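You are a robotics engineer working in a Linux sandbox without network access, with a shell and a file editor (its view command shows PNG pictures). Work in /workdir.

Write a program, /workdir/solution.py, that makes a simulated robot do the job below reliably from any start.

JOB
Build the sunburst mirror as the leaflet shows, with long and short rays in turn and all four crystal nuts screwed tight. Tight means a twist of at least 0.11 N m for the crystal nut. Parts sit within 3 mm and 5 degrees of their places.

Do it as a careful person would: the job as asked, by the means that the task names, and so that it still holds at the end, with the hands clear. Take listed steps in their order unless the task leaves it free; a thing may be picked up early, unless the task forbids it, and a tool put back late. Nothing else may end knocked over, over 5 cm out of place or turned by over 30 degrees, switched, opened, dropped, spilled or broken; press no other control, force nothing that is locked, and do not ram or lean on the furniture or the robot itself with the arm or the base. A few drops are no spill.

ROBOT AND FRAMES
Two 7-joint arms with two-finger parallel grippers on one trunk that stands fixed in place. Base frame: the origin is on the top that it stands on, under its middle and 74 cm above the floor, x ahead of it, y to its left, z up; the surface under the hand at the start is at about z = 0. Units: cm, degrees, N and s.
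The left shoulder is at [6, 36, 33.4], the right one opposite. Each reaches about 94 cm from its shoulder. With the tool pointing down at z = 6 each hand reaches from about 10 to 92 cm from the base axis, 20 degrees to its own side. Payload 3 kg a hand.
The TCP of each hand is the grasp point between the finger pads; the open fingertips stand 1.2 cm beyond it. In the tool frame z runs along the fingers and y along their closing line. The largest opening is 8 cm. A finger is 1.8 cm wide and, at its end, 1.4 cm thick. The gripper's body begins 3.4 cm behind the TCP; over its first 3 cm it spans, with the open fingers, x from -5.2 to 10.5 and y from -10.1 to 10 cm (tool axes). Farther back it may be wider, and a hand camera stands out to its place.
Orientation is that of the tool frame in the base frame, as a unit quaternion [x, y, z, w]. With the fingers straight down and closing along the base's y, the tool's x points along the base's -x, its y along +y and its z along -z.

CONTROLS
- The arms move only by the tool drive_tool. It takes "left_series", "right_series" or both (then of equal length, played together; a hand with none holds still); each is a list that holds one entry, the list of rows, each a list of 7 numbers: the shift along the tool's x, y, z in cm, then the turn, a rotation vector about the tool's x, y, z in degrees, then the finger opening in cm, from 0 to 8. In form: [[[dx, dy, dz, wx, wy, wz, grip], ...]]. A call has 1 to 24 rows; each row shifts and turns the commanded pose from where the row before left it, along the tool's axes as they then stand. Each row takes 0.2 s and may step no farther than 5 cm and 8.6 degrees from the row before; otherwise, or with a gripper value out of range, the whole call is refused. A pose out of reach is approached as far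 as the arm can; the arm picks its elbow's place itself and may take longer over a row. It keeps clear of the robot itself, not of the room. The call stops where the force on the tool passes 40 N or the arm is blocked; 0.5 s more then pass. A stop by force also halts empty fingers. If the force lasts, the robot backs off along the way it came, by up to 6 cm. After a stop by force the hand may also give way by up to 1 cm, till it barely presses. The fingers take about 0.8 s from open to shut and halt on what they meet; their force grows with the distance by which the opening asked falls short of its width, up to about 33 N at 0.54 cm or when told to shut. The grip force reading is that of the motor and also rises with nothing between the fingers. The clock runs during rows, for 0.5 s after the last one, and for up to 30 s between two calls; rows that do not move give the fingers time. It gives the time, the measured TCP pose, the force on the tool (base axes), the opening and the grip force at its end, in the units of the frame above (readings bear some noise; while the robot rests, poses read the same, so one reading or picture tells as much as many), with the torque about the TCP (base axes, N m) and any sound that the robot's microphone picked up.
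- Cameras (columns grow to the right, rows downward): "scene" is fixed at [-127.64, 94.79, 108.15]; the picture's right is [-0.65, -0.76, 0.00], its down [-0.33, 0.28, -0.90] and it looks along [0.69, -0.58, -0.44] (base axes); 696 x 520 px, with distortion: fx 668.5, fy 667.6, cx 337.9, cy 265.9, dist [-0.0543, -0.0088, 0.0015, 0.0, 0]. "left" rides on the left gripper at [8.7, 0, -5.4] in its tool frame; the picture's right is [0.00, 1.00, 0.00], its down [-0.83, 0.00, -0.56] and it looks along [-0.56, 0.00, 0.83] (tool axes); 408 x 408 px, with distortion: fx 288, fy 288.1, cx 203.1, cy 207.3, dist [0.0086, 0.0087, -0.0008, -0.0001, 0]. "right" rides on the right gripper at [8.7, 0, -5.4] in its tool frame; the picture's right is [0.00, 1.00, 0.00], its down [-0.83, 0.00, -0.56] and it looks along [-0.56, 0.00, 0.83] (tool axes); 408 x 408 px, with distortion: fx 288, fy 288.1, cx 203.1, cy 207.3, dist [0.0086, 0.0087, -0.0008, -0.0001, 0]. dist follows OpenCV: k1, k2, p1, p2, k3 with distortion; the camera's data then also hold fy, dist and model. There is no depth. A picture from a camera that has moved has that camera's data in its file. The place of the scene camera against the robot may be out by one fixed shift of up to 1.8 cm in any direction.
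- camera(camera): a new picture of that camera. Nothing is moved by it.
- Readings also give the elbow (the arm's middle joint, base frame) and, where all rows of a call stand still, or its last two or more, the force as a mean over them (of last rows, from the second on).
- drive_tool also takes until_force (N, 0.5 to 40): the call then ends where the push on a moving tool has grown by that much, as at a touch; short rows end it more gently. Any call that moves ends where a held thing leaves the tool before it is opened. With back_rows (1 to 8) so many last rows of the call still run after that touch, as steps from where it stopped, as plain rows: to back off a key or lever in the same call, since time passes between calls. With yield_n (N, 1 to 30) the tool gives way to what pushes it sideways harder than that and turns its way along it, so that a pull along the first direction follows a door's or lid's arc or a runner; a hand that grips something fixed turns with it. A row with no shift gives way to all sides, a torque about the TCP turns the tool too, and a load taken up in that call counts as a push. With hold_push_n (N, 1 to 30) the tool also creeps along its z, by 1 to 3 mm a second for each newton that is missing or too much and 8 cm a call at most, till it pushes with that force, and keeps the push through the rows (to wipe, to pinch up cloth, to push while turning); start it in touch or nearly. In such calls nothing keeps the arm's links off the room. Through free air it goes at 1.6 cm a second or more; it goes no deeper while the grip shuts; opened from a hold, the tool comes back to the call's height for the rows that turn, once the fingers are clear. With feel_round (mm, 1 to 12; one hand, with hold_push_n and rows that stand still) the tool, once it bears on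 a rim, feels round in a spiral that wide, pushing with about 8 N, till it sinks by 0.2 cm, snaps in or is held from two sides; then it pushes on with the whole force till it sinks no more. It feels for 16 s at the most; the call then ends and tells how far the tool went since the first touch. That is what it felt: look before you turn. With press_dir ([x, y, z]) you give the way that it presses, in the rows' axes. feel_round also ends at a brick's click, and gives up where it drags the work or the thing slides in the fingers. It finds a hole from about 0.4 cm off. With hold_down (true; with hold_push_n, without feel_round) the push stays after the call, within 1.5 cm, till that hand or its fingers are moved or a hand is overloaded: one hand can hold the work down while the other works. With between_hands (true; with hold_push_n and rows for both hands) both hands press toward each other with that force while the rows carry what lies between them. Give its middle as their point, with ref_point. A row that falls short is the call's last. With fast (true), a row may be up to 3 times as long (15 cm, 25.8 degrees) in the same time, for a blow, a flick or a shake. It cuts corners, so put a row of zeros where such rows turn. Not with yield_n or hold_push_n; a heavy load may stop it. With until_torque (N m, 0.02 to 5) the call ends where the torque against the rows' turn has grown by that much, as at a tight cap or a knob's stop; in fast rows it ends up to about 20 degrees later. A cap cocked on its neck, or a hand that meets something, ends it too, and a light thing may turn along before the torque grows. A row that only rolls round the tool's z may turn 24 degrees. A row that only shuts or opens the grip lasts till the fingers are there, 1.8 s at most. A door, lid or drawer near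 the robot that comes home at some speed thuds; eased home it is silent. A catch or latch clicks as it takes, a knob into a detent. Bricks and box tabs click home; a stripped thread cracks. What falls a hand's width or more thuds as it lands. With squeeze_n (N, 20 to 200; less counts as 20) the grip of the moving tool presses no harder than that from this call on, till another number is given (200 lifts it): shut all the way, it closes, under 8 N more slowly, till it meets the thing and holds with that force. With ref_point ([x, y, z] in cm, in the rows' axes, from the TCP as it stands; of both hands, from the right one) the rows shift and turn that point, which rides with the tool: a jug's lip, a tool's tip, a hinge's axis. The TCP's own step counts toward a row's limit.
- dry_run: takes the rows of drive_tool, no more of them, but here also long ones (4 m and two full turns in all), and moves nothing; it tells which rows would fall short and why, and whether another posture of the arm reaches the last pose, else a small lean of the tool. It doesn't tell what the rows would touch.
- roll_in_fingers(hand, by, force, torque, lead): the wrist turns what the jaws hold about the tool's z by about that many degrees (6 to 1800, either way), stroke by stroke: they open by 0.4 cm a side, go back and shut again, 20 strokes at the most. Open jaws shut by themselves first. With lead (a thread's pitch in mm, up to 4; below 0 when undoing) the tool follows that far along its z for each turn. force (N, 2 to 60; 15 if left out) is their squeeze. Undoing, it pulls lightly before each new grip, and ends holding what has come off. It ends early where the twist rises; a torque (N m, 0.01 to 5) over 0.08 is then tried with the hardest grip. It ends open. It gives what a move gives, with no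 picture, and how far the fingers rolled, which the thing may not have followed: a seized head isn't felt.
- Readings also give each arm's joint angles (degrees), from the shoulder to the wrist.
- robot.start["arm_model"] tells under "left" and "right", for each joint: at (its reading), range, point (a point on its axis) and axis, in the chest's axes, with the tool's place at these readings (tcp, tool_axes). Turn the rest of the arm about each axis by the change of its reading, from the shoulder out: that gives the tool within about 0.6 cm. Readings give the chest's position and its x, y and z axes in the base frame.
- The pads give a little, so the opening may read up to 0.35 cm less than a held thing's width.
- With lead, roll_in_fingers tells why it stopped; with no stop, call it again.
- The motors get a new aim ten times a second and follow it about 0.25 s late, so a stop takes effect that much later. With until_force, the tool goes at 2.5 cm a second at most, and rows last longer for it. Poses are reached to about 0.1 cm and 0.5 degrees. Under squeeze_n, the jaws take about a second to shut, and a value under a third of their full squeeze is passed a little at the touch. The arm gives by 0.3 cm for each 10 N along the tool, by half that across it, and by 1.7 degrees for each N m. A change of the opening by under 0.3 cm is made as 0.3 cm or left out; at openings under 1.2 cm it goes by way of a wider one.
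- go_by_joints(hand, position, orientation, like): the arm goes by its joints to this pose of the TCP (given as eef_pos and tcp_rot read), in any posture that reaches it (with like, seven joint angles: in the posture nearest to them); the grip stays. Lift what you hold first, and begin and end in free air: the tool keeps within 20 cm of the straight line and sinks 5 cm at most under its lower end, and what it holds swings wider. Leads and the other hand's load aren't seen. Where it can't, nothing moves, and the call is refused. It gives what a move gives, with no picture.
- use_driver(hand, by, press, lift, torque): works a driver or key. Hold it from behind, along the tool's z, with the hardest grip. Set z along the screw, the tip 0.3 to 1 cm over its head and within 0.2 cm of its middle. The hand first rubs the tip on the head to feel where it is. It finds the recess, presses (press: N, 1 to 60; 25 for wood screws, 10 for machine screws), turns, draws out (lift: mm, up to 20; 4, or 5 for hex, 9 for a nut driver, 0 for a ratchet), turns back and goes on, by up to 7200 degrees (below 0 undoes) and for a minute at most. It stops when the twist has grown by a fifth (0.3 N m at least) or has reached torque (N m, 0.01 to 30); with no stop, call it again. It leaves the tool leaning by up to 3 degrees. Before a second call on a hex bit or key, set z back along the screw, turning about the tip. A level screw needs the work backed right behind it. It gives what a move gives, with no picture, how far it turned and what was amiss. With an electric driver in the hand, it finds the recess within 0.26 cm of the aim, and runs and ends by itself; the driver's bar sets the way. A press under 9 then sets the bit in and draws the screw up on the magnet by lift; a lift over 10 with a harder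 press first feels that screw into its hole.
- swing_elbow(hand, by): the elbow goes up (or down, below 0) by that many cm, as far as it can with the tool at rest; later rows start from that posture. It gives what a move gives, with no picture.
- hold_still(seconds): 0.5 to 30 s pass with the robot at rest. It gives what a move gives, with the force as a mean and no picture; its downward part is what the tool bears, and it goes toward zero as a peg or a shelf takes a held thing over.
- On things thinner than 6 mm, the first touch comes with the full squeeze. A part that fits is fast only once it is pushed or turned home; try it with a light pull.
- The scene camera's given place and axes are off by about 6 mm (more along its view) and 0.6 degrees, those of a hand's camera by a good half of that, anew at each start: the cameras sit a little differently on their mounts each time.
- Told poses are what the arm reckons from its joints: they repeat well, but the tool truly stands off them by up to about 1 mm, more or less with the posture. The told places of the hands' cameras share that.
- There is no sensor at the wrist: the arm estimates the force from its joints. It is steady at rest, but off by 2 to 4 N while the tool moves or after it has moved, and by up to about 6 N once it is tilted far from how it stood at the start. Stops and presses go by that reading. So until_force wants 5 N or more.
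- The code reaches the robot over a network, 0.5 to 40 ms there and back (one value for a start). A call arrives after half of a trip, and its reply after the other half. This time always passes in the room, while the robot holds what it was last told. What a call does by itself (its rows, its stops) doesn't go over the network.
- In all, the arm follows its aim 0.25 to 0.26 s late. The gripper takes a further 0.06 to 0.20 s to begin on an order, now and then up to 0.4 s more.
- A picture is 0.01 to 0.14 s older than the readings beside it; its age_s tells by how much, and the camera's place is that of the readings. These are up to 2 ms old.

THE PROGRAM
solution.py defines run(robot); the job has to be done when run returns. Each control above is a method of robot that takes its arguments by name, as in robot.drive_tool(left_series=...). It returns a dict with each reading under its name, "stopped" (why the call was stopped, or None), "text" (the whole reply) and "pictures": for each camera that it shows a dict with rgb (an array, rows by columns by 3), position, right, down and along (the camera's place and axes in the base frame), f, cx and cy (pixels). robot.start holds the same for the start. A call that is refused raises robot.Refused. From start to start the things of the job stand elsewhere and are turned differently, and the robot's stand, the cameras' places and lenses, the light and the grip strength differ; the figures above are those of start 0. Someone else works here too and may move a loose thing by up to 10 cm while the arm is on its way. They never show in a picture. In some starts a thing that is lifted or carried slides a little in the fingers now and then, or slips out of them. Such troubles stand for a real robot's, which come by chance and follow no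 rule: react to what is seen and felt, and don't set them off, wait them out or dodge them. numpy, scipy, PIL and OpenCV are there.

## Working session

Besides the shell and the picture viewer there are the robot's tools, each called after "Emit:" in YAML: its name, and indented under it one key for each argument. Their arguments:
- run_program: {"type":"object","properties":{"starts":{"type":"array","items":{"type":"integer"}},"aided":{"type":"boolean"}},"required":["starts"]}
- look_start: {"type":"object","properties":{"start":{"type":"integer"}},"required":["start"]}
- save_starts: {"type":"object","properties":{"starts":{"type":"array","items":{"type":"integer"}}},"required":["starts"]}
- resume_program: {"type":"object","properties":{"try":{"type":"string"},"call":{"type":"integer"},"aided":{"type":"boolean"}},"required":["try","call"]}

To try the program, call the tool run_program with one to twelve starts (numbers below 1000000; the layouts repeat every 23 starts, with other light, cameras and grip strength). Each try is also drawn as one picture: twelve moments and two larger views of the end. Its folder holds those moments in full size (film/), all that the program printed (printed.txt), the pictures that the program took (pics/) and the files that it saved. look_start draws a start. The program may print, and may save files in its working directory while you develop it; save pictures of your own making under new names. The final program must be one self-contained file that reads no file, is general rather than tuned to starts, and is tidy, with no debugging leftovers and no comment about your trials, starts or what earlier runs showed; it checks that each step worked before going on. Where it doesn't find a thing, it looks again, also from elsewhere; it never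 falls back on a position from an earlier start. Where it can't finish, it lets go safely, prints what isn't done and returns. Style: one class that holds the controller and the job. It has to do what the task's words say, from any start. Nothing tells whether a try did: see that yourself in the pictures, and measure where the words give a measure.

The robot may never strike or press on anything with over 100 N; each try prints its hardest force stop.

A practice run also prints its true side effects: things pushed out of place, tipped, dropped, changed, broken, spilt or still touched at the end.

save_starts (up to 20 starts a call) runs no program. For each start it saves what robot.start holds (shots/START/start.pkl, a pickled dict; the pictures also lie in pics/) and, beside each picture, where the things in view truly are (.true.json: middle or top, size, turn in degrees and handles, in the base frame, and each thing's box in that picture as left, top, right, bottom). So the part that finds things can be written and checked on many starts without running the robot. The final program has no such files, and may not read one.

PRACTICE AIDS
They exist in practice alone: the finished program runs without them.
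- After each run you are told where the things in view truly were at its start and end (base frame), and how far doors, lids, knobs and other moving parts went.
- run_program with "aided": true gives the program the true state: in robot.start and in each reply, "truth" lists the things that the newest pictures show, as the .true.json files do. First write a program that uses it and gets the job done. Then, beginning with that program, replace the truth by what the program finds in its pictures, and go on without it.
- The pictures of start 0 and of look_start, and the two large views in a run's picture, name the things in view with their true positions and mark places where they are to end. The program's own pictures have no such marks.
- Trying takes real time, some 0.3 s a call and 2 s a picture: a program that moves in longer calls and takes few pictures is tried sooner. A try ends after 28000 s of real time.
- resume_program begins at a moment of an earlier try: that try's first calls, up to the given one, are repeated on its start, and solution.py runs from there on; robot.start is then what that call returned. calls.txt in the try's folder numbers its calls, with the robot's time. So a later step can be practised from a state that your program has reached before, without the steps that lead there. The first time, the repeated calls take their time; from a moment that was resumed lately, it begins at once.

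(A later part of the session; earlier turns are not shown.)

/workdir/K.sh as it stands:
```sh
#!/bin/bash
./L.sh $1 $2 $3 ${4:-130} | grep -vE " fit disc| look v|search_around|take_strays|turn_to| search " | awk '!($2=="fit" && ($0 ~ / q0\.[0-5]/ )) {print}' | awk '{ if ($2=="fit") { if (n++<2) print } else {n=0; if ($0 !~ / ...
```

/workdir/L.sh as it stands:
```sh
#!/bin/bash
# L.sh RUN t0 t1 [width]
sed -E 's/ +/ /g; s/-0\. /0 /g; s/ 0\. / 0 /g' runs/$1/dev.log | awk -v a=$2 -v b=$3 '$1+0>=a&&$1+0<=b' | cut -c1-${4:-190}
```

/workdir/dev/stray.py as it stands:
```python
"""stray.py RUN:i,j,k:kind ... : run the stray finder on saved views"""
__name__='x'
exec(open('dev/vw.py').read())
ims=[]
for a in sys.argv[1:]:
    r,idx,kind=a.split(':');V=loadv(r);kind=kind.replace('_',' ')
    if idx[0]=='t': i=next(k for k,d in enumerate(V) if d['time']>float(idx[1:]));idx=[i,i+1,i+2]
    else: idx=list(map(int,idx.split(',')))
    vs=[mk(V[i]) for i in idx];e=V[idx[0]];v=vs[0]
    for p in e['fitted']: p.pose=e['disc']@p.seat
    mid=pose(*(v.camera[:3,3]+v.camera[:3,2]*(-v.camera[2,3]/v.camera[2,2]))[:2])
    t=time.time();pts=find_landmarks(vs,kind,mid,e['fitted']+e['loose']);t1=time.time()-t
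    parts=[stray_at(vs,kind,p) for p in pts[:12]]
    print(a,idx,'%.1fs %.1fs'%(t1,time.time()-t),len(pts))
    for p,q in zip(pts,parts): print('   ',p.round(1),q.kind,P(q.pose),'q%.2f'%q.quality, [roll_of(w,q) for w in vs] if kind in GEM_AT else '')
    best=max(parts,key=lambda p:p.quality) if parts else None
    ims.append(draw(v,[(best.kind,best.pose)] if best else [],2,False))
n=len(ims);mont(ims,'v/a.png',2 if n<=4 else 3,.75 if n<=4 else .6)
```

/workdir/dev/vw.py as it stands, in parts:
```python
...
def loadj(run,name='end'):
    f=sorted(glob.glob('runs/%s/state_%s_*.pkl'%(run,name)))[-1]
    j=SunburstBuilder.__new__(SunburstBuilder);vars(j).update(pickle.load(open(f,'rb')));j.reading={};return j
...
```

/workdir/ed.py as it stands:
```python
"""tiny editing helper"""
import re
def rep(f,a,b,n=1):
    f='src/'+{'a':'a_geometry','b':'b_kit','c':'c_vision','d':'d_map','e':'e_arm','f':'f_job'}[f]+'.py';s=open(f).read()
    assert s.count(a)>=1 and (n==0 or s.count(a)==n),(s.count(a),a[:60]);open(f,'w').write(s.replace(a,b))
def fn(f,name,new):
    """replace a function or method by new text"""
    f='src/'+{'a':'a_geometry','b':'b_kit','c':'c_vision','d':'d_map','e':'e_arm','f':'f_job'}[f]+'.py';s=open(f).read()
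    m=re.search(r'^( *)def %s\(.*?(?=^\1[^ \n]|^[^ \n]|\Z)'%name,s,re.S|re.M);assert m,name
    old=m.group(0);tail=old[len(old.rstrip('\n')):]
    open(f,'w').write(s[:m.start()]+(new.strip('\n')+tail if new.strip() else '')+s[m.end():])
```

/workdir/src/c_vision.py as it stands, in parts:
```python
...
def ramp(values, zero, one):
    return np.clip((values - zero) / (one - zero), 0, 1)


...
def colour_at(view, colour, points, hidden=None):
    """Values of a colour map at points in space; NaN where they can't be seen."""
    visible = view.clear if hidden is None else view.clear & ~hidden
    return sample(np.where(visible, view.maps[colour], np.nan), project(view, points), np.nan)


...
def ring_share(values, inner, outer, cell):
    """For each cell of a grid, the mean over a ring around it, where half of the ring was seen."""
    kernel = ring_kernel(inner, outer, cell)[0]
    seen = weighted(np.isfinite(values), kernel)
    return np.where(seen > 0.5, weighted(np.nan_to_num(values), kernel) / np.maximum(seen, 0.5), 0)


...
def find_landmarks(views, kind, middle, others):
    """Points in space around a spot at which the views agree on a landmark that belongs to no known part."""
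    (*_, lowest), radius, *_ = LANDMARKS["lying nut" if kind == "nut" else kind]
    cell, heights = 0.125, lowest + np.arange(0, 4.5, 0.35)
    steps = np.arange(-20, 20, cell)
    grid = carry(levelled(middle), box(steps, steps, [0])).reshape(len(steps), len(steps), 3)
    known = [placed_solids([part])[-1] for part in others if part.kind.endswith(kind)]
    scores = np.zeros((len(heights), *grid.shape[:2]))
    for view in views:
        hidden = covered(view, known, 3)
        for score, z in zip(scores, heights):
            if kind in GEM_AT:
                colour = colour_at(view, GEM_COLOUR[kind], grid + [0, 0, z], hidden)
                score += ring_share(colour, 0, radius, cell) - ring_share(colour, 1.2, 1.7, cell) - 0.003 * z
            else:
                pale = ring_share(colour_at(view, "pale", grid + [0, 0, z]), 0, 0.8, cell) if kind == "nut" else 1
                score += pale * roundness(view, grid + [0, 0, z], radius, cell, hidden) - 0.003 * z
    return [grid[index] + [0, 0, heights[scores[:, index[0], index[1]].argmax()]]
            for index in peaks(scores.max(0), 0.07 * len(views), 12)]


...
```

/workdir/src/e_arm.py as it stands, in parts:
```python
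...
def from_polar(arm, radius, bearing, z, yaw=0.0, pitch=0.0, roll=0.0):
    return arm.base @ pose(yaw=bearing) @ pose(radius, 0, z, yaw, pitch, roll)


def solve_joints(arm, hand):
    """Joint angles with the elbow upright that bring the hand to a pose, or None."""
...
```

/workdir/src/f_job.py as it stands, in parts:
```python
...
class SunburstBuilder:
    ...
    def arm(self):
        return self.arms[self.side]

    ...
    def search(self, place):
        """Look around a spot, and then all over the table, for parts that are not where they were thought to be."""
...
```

```bash
cd /workdir && export OMP_NUM_THREADS=1 OPENBLAS_NUM_THREADS=1; grep -h "take_strays" runs/027_start116/dev.log | sed -E 's/ +/ /g' | awk '$1>1230' | cut -c1-60; grep -h "take_strays" runs/027_start106/dev.log | sed -E 's/ +/ /g' | awk '$1>730&&$1<1365' | cut -c1-60
cat > /tmp/e.py <<'E'
import sys;sys.path.insert(0,'.')
from ed import *
rep('c','''                pale = ring_share(colour_at(view, "pale", grid + [0, 0, z]), 0, 0.8, cell) if kind == "nut" else 1
                score += pale * roundness''','''                pale = ring_share(colour_at(view, "pale", grid + [0, 0, z]), 0, radius, cell) if kind == "nut" else 1
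                score += ramp(pale, -0.2, 0.6) * roundness''')
E
python /tmp/e.py; python dev/stray.py 027_start106:100,101,102:nut 027_start116:189,190,191:nut  027_start108:t1385:nut 027_start106:278,279,280:nut | cut -c1-90 | awk '/^027/{n=0} n++<7'
```

```text
1247.7 take_strays [v183 v184 v185] (47.75,-1.85,4.84 y103.6
1303.5 take_strays [v191 v192 v193] (45.50,-6.31,0.00 y30.9 
1322.4 take_strays [v195 v196 v197] (45.53,-6.36,0.13 y-46.8
1342.3 take_strays [v199 v200 v201] (45.54,-6.36,0.19 y-44.5
1360.8 take_strays [v203 v204 v205] (45.53,-6.35,0.15 y-14.7
1379.5 take_strays [v207 v208 v209] (43.84,-3.59,1.35 y-108.
1453.0 take_strays [v223 v224 v225] (45.99,4.82,-0.03 y45.8 
1529.8 take_strays [v240 v241 v242] (45.52,-6.41,0.00 y40.6 
1601.1 take_strays [v256 v257 v258] (46.00,4.82,-0.04 y45.8 
1669.7 take_strays [v271 v272 v273] (45.52,-6.41,0.00 y40.6 
1687.2 take_strays [v274 v275 v276] (46.37,2.94,-0.09 y78.1 
1756.0 take_strays [v290 v291 v292] (46.00,4.81,-0.04 y45.8 
1820.9 take_strays [v305 v306 v307] (46.37,2.94,-0.09 y78.1 
1884.6 take_strays [v320 v321 v322] (46.37,2.94,-0.09 y78.1 
1943.6 take_strays [v328 v329 v330] (35.07,23.59,0.00 y1.1 t
 759.1 take_strays [v104] (29.53,28.97,0.00 y6.4 t0.0)
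 780.9 take_strays [v106 v107] (30.49,29.08,2.51 y0.5 t0.5)
 865.4 take_strays [v123 v124 v125] (23.19,7.06,0.00 y0.9 t0
 930.2 take_strays [v139 v140 v141] (27.92,-36.41,0.01 y146.
 997.6 take_strays [v155] (29.82,30.97,0.00 y12.5 t0.0)
1004.9 take_strays [v156] (29.01,31.70,-0.08 y142.2 t0.1)
1068.9 take_strays [v170 v171 v172] (27.95,-36.41,-0.01 y147
1093.4 take_strays [v175 v176 v177] (32.20,-52.51,3.82 y98.2
1154.5 take_strays [v191 v192 v193] (27.93,-36.42,-0.00 y-12
1176.8 take_strays [v196 v197 v198] (32.40,-52.46,3.02 y15.4
1188.7 take_strays [v199 v200] (54.08,-63.82,0.48 y173.8 t0.
1253.0 take_strays [v214 v215 v216] (27.94,-36.42,-0.01 y-12
1310.9 take_strays [v229 v230] (54.08,-63.82,0.48 y173.8 t0.
1364.7 take_strays [v243 v244] (54.08,-63.82,0.48 y173.8 t0.
027_start106:100,101,102:nut [100, 101, 102] 1.4s 9.4s 30
    [23.2  7.1  1.4] lying nut (22.94,6.06,0.96 y139.2 t89.3) q0.84 
    [25.8 -2.3  1.1] lying nut (25.89,-2.44,-0.05 y68.4 t6.5) q0.07 
    [33.9 -3.3  1.1] lying nut (33.45,-2.22,0.94 y-18.1 t84.1) q0.44 
    [38.3 -7.4  1.1] lying nut (37.29,-7.03,1.10 y2.0 t76.9) q0.42 
    [28.6 26.1  4.6] lying nut (28.12,26.96,4.39 y-89.0 t81.9) q0.73 
    [22.9  5.5  1.1] lying nut (23.13,5.64,-0.20 y-92.4 t1.2) q0.53 
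027_start116:189,190,191:nut [189, 190, 191] 1.2s 8.5s 30
    [45.5 -6.4  1.8] lying nut (45.00,-5.81,0.47 y-43.5 t44.1) q0.93 
    [44.8  7.4  1.1] lying nut (44.69,7.35,-0.04 y-3.3 t2.6) q0.53 
    [ 50.2 -10.    1.4] nut (50.23,-10.20,-0.69 y32.6 t0.6) q0.46 
    [52.4 -1.   1.1] lying nut (52.42,-1.01,-0.02 y-43.4 t1.6) q0.52 
    [ 59.  -19.7   1.1] lying nut (58.54,-19.05,0.68 y-37.2 t55.1) q0.70 
    [42.4 10.3  1.1] lying nut (42.16,10.32,0.09 y121.8 t23.1) q0.71 
027_start108:t1385:nut [209, 210, 211] 1.1s 8.2s 30
    [42.6 47.1  1.1] lying nut (42.35,47.56,0.10 y-72.3 t0.9) q0.16 
    [40.8 54.6  1.1] lying nut (41.03,54.64,-0.61 y102.2 t20.1) q0.00 
    [37.2 45.4  1.1] lying nut (37.19,46.53,0.48 y-80.7 t48.0) q0.38 
    [35.1 42.4  1.1] lying nut (34.86,41.20,1.21 y140.4 t84.5) q0.44 
    [36.3 55.6  1.1] lying nut (36.30,54.61,0.87 y115.6 t63.6) q0.34 
    [36.4 49.3  1.1] lying nut (36.33,49.10,-0.00 y105.4 t1.1) q0.33 
027_start106:278,279,280:nut [278, 279, 280] 1.2s 8.4s 30
    [ 42.9 -63.6   1.1] lying nut (43.07,-63.61,-0.05 y165.7 t1.4) q0.82 
    [ 37.3 -55.5   1.1] lying nut (37.48,-55.21,-0.06 y69.7 t24.8) q0.47 
    [ 42.  -61.2   1.1] lying nut (41.72,-62.29,0.70 y87.8 t82.4) q0.48 
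    [ 43.4 -57.7   1.4] nut (43.48,-57.75,-0.62 y26.6 t0.8) q0.51 
    [ 27.9 -63.3   1.1] lying nut (28.26,-62.49,0.45 y-133.8 t44.1) q0.47 
    [ 36.4 -66.1   1.1] lying nut (36.58,-66.07,-0.19 y-104.3 t1.6) q0.53 
```

View /workdir/v/a.png

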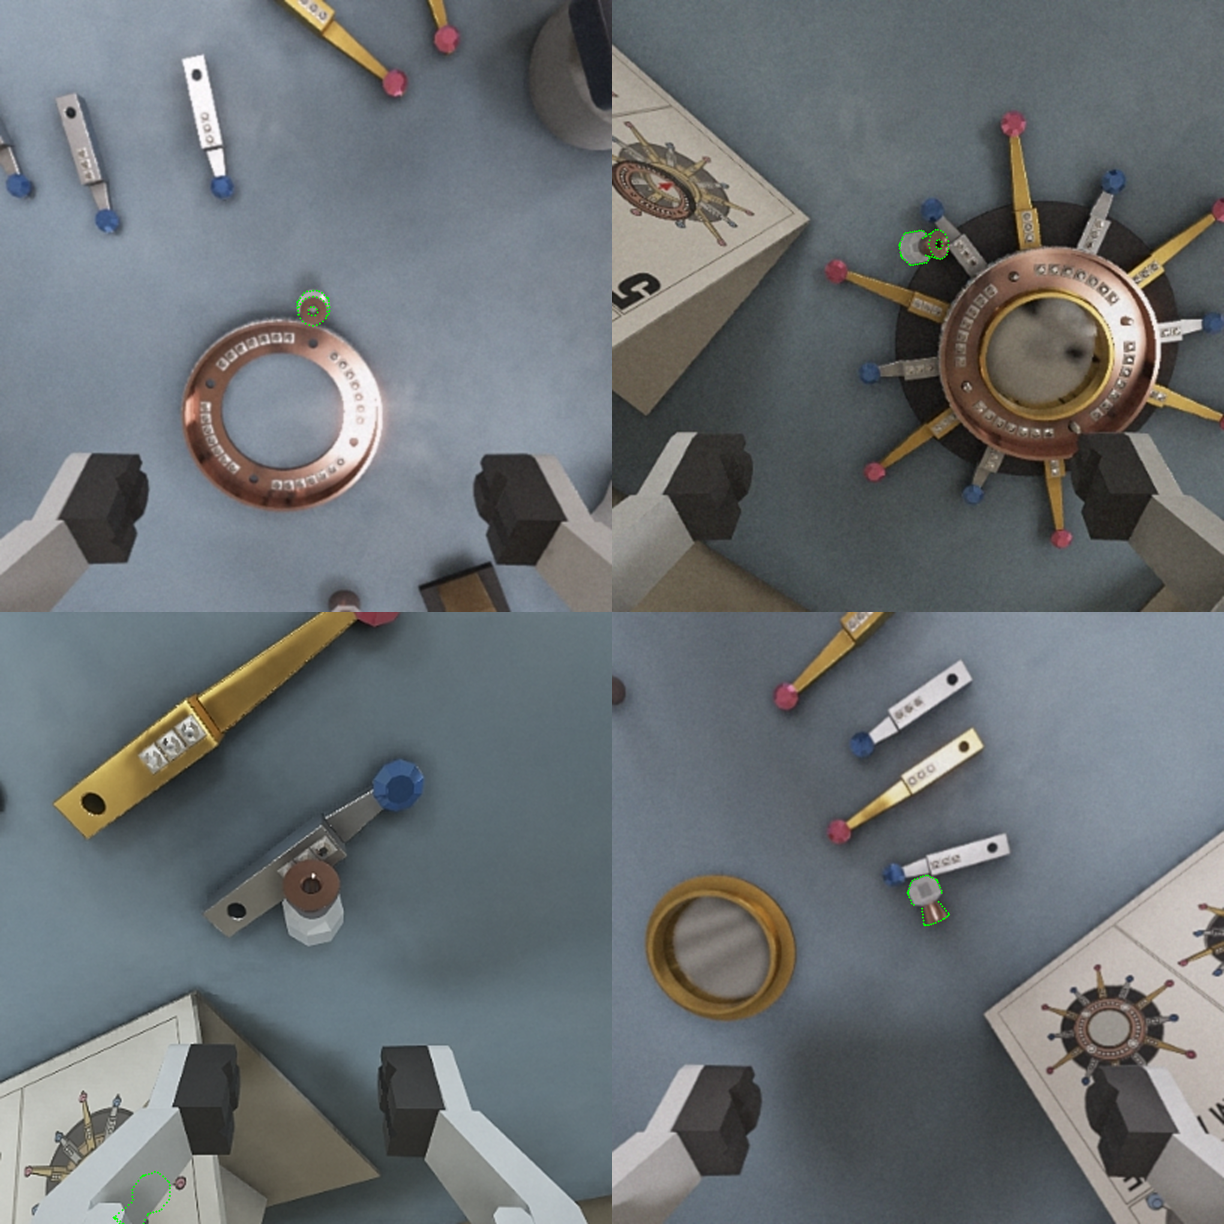

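```bash
cd /workdir && grep -h "PARK" runs/027*/dev.log | sed -E 's/ +/ /g' | python -c "
import sys,re,collections
D=collections.defaultdict(list)
for l in sys.stdin:
    k='lying' if 'lying' in l else 'nut';y=float(re.search(r' y(-?[\d.]+)',l).group(1));t=float(re.search(r' t([\d.]+)',l).group(1));w=float(l.split('w')[-1])
    a=abs((y+90)%180-90);D[k,round(a/30)*30 if k=='lying' else round(t)==28].append(w)
for k in sorted(D): print(k,len(D[k]),sorted(D[k]) if len(D[k])<25 else (sorted(D[k])[:5],sorted(D[k])[-10:]))
"; grep -h -A8 "close_on" runs/027*/dev.log | sed -E 's/ +/ /g' | grep -B3 "<close_on False" | grep -oE " w[0-9.]+|<close_on" | tr -d '\n' | sed 's/<close_on/;/g'; echo; ./K.sh 027_start128 905 935 150 | head -20
```

```text
('lying', 0) 49 ([1.9, 1.92, 1.94, 1.94, 1.95], [1.98, 1.98, 1.99, 1.99, 2.02, 2.02, 2.06, 2.06, 2.38, 2.38])
('lying', 30) 6 [2.12, 2.13, 2.14, 2.16, 2.16, 2.17]
('lying', 60) 3 [3.24, 3.24, 3.25]
('lying', 90) 41 ([2.99, 3.02, 3.02, 3.02, 3.02], [3.12, 3.14, 3.15, 3.15, 3.15, 3.15, 3.19, 3.2, 3.25, 3.28])
('nut', False) 8 [1.93, 1.94, 1.96, 1.96, 1.96, 1.97, 1.99, 2.24]
('nut', True) 105 ([1.93, 1.94, 1.94, 1.94, 1.94], [2.02, 2.02, 2.03, 2.05, 2.05, 2.05, 2.05, 2.07, 2.38, 2.52])
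 w3.79 w3.79; w3.20 w3.20; w4.42 w4.42; w4.42 w3.33 w4.42; w4.42 w4.42; w3.20 w3.20; w4.45 w4.45; w2.40 w2.40; w3.17 w3.17; w3.20 w3.20; w3.17 w3.17; w3.40 w0.00 w3.40; w4.41 w4.41;
 905.6 .596 drive 19 (44.70,-6.63,8.10 y25.1 t17.8) w1.94 F [-0.4, 0.3, -1.1] T 0.09 q [ 22 11 130 11 1] 
 905.6 DROP (43.76,-6.54,5.31 y47.7 t17.8)
 919.1 fit nut q0.69 n146 d [-0.03 -0.1 -0.03 -0.28 0.81 -0.02] (40.70,-9.26,1.40 y15.0 t0.9) 
 919.1 fit nut q0.66 n146 d [-0.04 -0.01 0.04 0.08 -0.19 -0.74] (40.67,-9.18,1.47 y29.3 t0.2) 
 919.1 FOUND lying nut (40.82,-9.23,2.35 y-157.2 t0.8) disc (-4.75,2.78,2.38 y56.4 t0.8)
 919.1 pick lying nut(40.82,-9.23,2.35 y-157.2 t0.8)
 919.1 free_up lying nut(40.82,-9.23,2.35 y-157.2 t0.8)
 919.1 <free_up False cpu0
 926.4 recognise lying nut(40.82,-9.23,2.35 y-157.2 t0.8)
 926.4 fit lying nut q0.95 n64 d [-0.15 -0.05 0.08 0.04 0.19 2.72] (40.94,-9.13,2.43 y-154.5 t0.6) 
 926.4 <recognise True cpu0
 926.4 close_on lying nut(40.94,-9.13,2.43 y-154.5 t0.6) (-0.00,-0.00,1.40 y180.0 t0.0)
```

```bash
cd /workdir && cat > /tmp/t.py <<'E'
__name__='x'
exec(open('dev/vw.py').read())
j=loadj('027_start126','last')
print(j.arm.limits)
for z in (3,9,13):
  for turn in (0,25,50):
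    print(z,turn,[ (r,None if (q:=solve_joints(j.arm,from_polar(j.arm,r,0,z,turn,-28))) is None else (int(q[4]),int(q[5]))) for r in range(34,72,6)])
E
python /tmp/t.py; ./K.sh 027_start126 1655 1683 170 | cut -c1-200 | tail -22; grep -h -A12 "PARK nut" runs/027*/dev.log | sed -E 's/ +/ /g' | grep -E "w3\.[12]" | awk '{print $5,$6,$7,$16,$17,$18,$19,$20,$21}' | awk 'NR%9==0' | head -24
```

```text
[[-164.  164.]
 [ -99.   99.]
 [-164.  164.]
 [   6.  174.]
 [-164.  164.]
 [ -33.  179.]
 [-209.  119.]]
3 0 [(34, None), (40, None), (46, None), (52, (0, -25)), (58, (0, -17)), (64, (0, -10)), (70, (0, -3))]
3 25 [(34, (145, 19)), (40, (138, 15)), (46, (127, 12)), (52, (114, 10)), (58, (97, 9)), (64, (79, 9)), (70, (60, 11))]
3 50 [(34, (113, 23)), (40, (105, 21)), (46, (96, 20)), (52, (85, 20)), (58, (75, 21)), (64, (64, 23)), (70, (53, 26))]
9 0 [(34, None), (40, None), (46, (0, -24)), (52, (0, -17)), (58, (0, -11)), (64, (0, -5)), (70, (0, 1))]
9 25 [(34, (131, 12)), (40, (122, 10)), (46, (111, 9)), (52, (97, 8)), (58, (81, 9)), (64, (65, 10)), (70, (49, 13))]
9 50 [(34, (96, 20)), (40, (90, 20)), (46, (82, 20)), (52, (73, 21)), (58, (65, 23)), (64, (56, 25)), (70, (48, 29))]
13 0 [(34, None), (40, None), (46, (0, -17)), (52, (0, -12)), (58, (0, -6)), (64, (0, -1)), (70, (0, 5))]
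13 25 [(34, (114, 8)), (40, (106, 8)), (46, (95, 8)), (52, (82, 8)), (58, (68, 10)), (64, (55, 12)), (70, (43, 15))]
13 50 [(34, (81, 20)), (40, (77, 21)), (46, (71, 22)), (52, (65, 23)), (58, (58, 25)), (64, (51, 27)), (70, (44, 31))]
1656.7 .1003 drive 17 (36.00,-51.94,2.71 y-108.0 t11.6) w2.10 F [0.6, 0.4, -0.1] T 0.01 q [ 18 -28 156 68 22] 
1656.7 measure_held v222
1656.7 <measure_held False cpu0
1658.6 .1005 drive 6 (36.08,-51.93,1.57 y-108.1 t12.1) w2.10 F [0.4, -0.3, 0.7] T 0.14 q [ 21 -26 154 73 18] 
1661.3 pick lying nut(36.33,-52.03,0.00 y-78.0 t0.0)
1665.1 recognise lying nut(36.33,-52.03,0.00 y-78.0 t0.0)
1665.1 fit lying nut q0.69 n58 d [-0.32 -0.11 0.08 -0.04 -0.18 -7.49] (36.15,-51.74,0.08 y-85.5 t0.2) 
1665.1 <recognise True cpu0
1665.1 close_on lying nut(36.15,-51.74,0.08 y-85.5 t0.2) (0.00,0.00,1.66 y0.0 t50.0)
1670.0 .1013 drive 2 (36.12,-51.81,1.71 y-85.3 t49.6) w1.99 F [0.6, -1.1, 0.4] T -0.4 q [ 33 -29 136 52 1] 
1671.1 .1014 drive 3 (36.23,-52.99,2.71 y-85.3 t49.6) w1.99 F [0.6, 1.2, -0.9] T -0.27 q [ 33 -30 135 50 2] 
1671.1 PARK nut (-0.62,0.00,-2.26 y25.1 t28.0) w1.99
1671.1 park
1672.1 .1015 swing (36.23,-52.95,2.71 y-85.3 t49.6) w1.99 F [0.5, -0.7, 0.1] T -0.27 q [ 31 -25 136 47 4] | right hand out of reach, approached as far as the arm can: row
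1678.8 .1016 drive 24 (39.42,-48.11,9.43 y5.3 t27.7) w1.99 F [1.5, 0.5, -1.3] T -0.14 q [ -28 -106 173 23 -62] 
1679.8 .1017 drive 5 (38.76,-47.87,6.48 y5.3 t27.7) w1.99 F [2.2, -0.8, -1.3] T 0.06 q [ -27 -134 173 0 -44] | right hand out of reach, approached as far as the arm can: 
1681.8 .1018 drive 5 (39.70,-48.81,11.09 y-2.6 t21.2) w1.99 F [0.9, 2.0, -2.7] T 0.0 q [-15 -90 171 36 -53] 
1681.8 FAILED there is no room to put down a nut
(41.96,6.90,2.35 y50.1 t28.4) [ 38 9 135 16 -17]
(29.63,-68.31,7.99 y-29.1 t27.8) [ 22 41 166 -8 -32]
(47.07,68.01,2.36 y38.1 t27.8) [ 35 11 142 13 -14]
(38.02,74.33,7.24 y50.0 t28.2) [ 26 24 149 26 -26]
(17.58,-4.12,2.45 y95.0 t27.8) [ 58 56 156 -139 57]
(23.74,-84.84,7.39 y-45.2 t28.1) [ 29 32 145 -10 -28]
(37.13,-64.06,2.44 y8.0 t27.7) [ 36 30 153 -43 -36]
(41.65,-48.97,7.29 y5.2 t27.8) [ 12 -38 154 127 -140]
(24.76,10.30,2.38 y68.1 t28.6) [ 37 -24 145 -24 27]
(39.36,-22.49,7.13 y47.2 t27.6) [ 35 59 152 -140 79]
(36.51,-17.15,2.48 y57.1 t27.8) [ 24 -41 155 135 -145]
(19.80,12.14,7.12 y74.2 t28.1) [ 25 -1 150 -1 1]
(40.10,-19.43,2.38 y51.1 t28.0) [ 24 -35 151 134 -145]
(39.73,-38.40,7.32 y20.7 t28.4) [ 8 -48 160 132 -147]
(37.32,-57.22,2.27 y-9.5 t28.5) [ 23 -32 151 135 -147]
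(37.37,-48.65,2.34 y3.3 t28.4) [ 26 -50 159 136 -142]
(37.45,-48.71,7.41 y2.7 t27.9) [ 8 -49 160 131 -145]
(31.44,-16.18,7.27 y-14.0 t27.7) [ 39 -43 130 2 63]
(45.77,62.81,7.34 y9.0 t28.0) [ 25 21 151 -28 -12]
(41.70,61.86,2.34 y11.0 t27.8) [ 34 20 155 -14 -27]
(23.00,-10.96,7.33 y-20.3 t27.8) [ 33 -51 145 -12 76]
(27.85,80.76,2.42 y63.6 t28.1) [ 35 14 146 16 -18]
(43.47,42.68,7.37 y-14.9 t28.0) [ 13 -43 154 124 -137]
```

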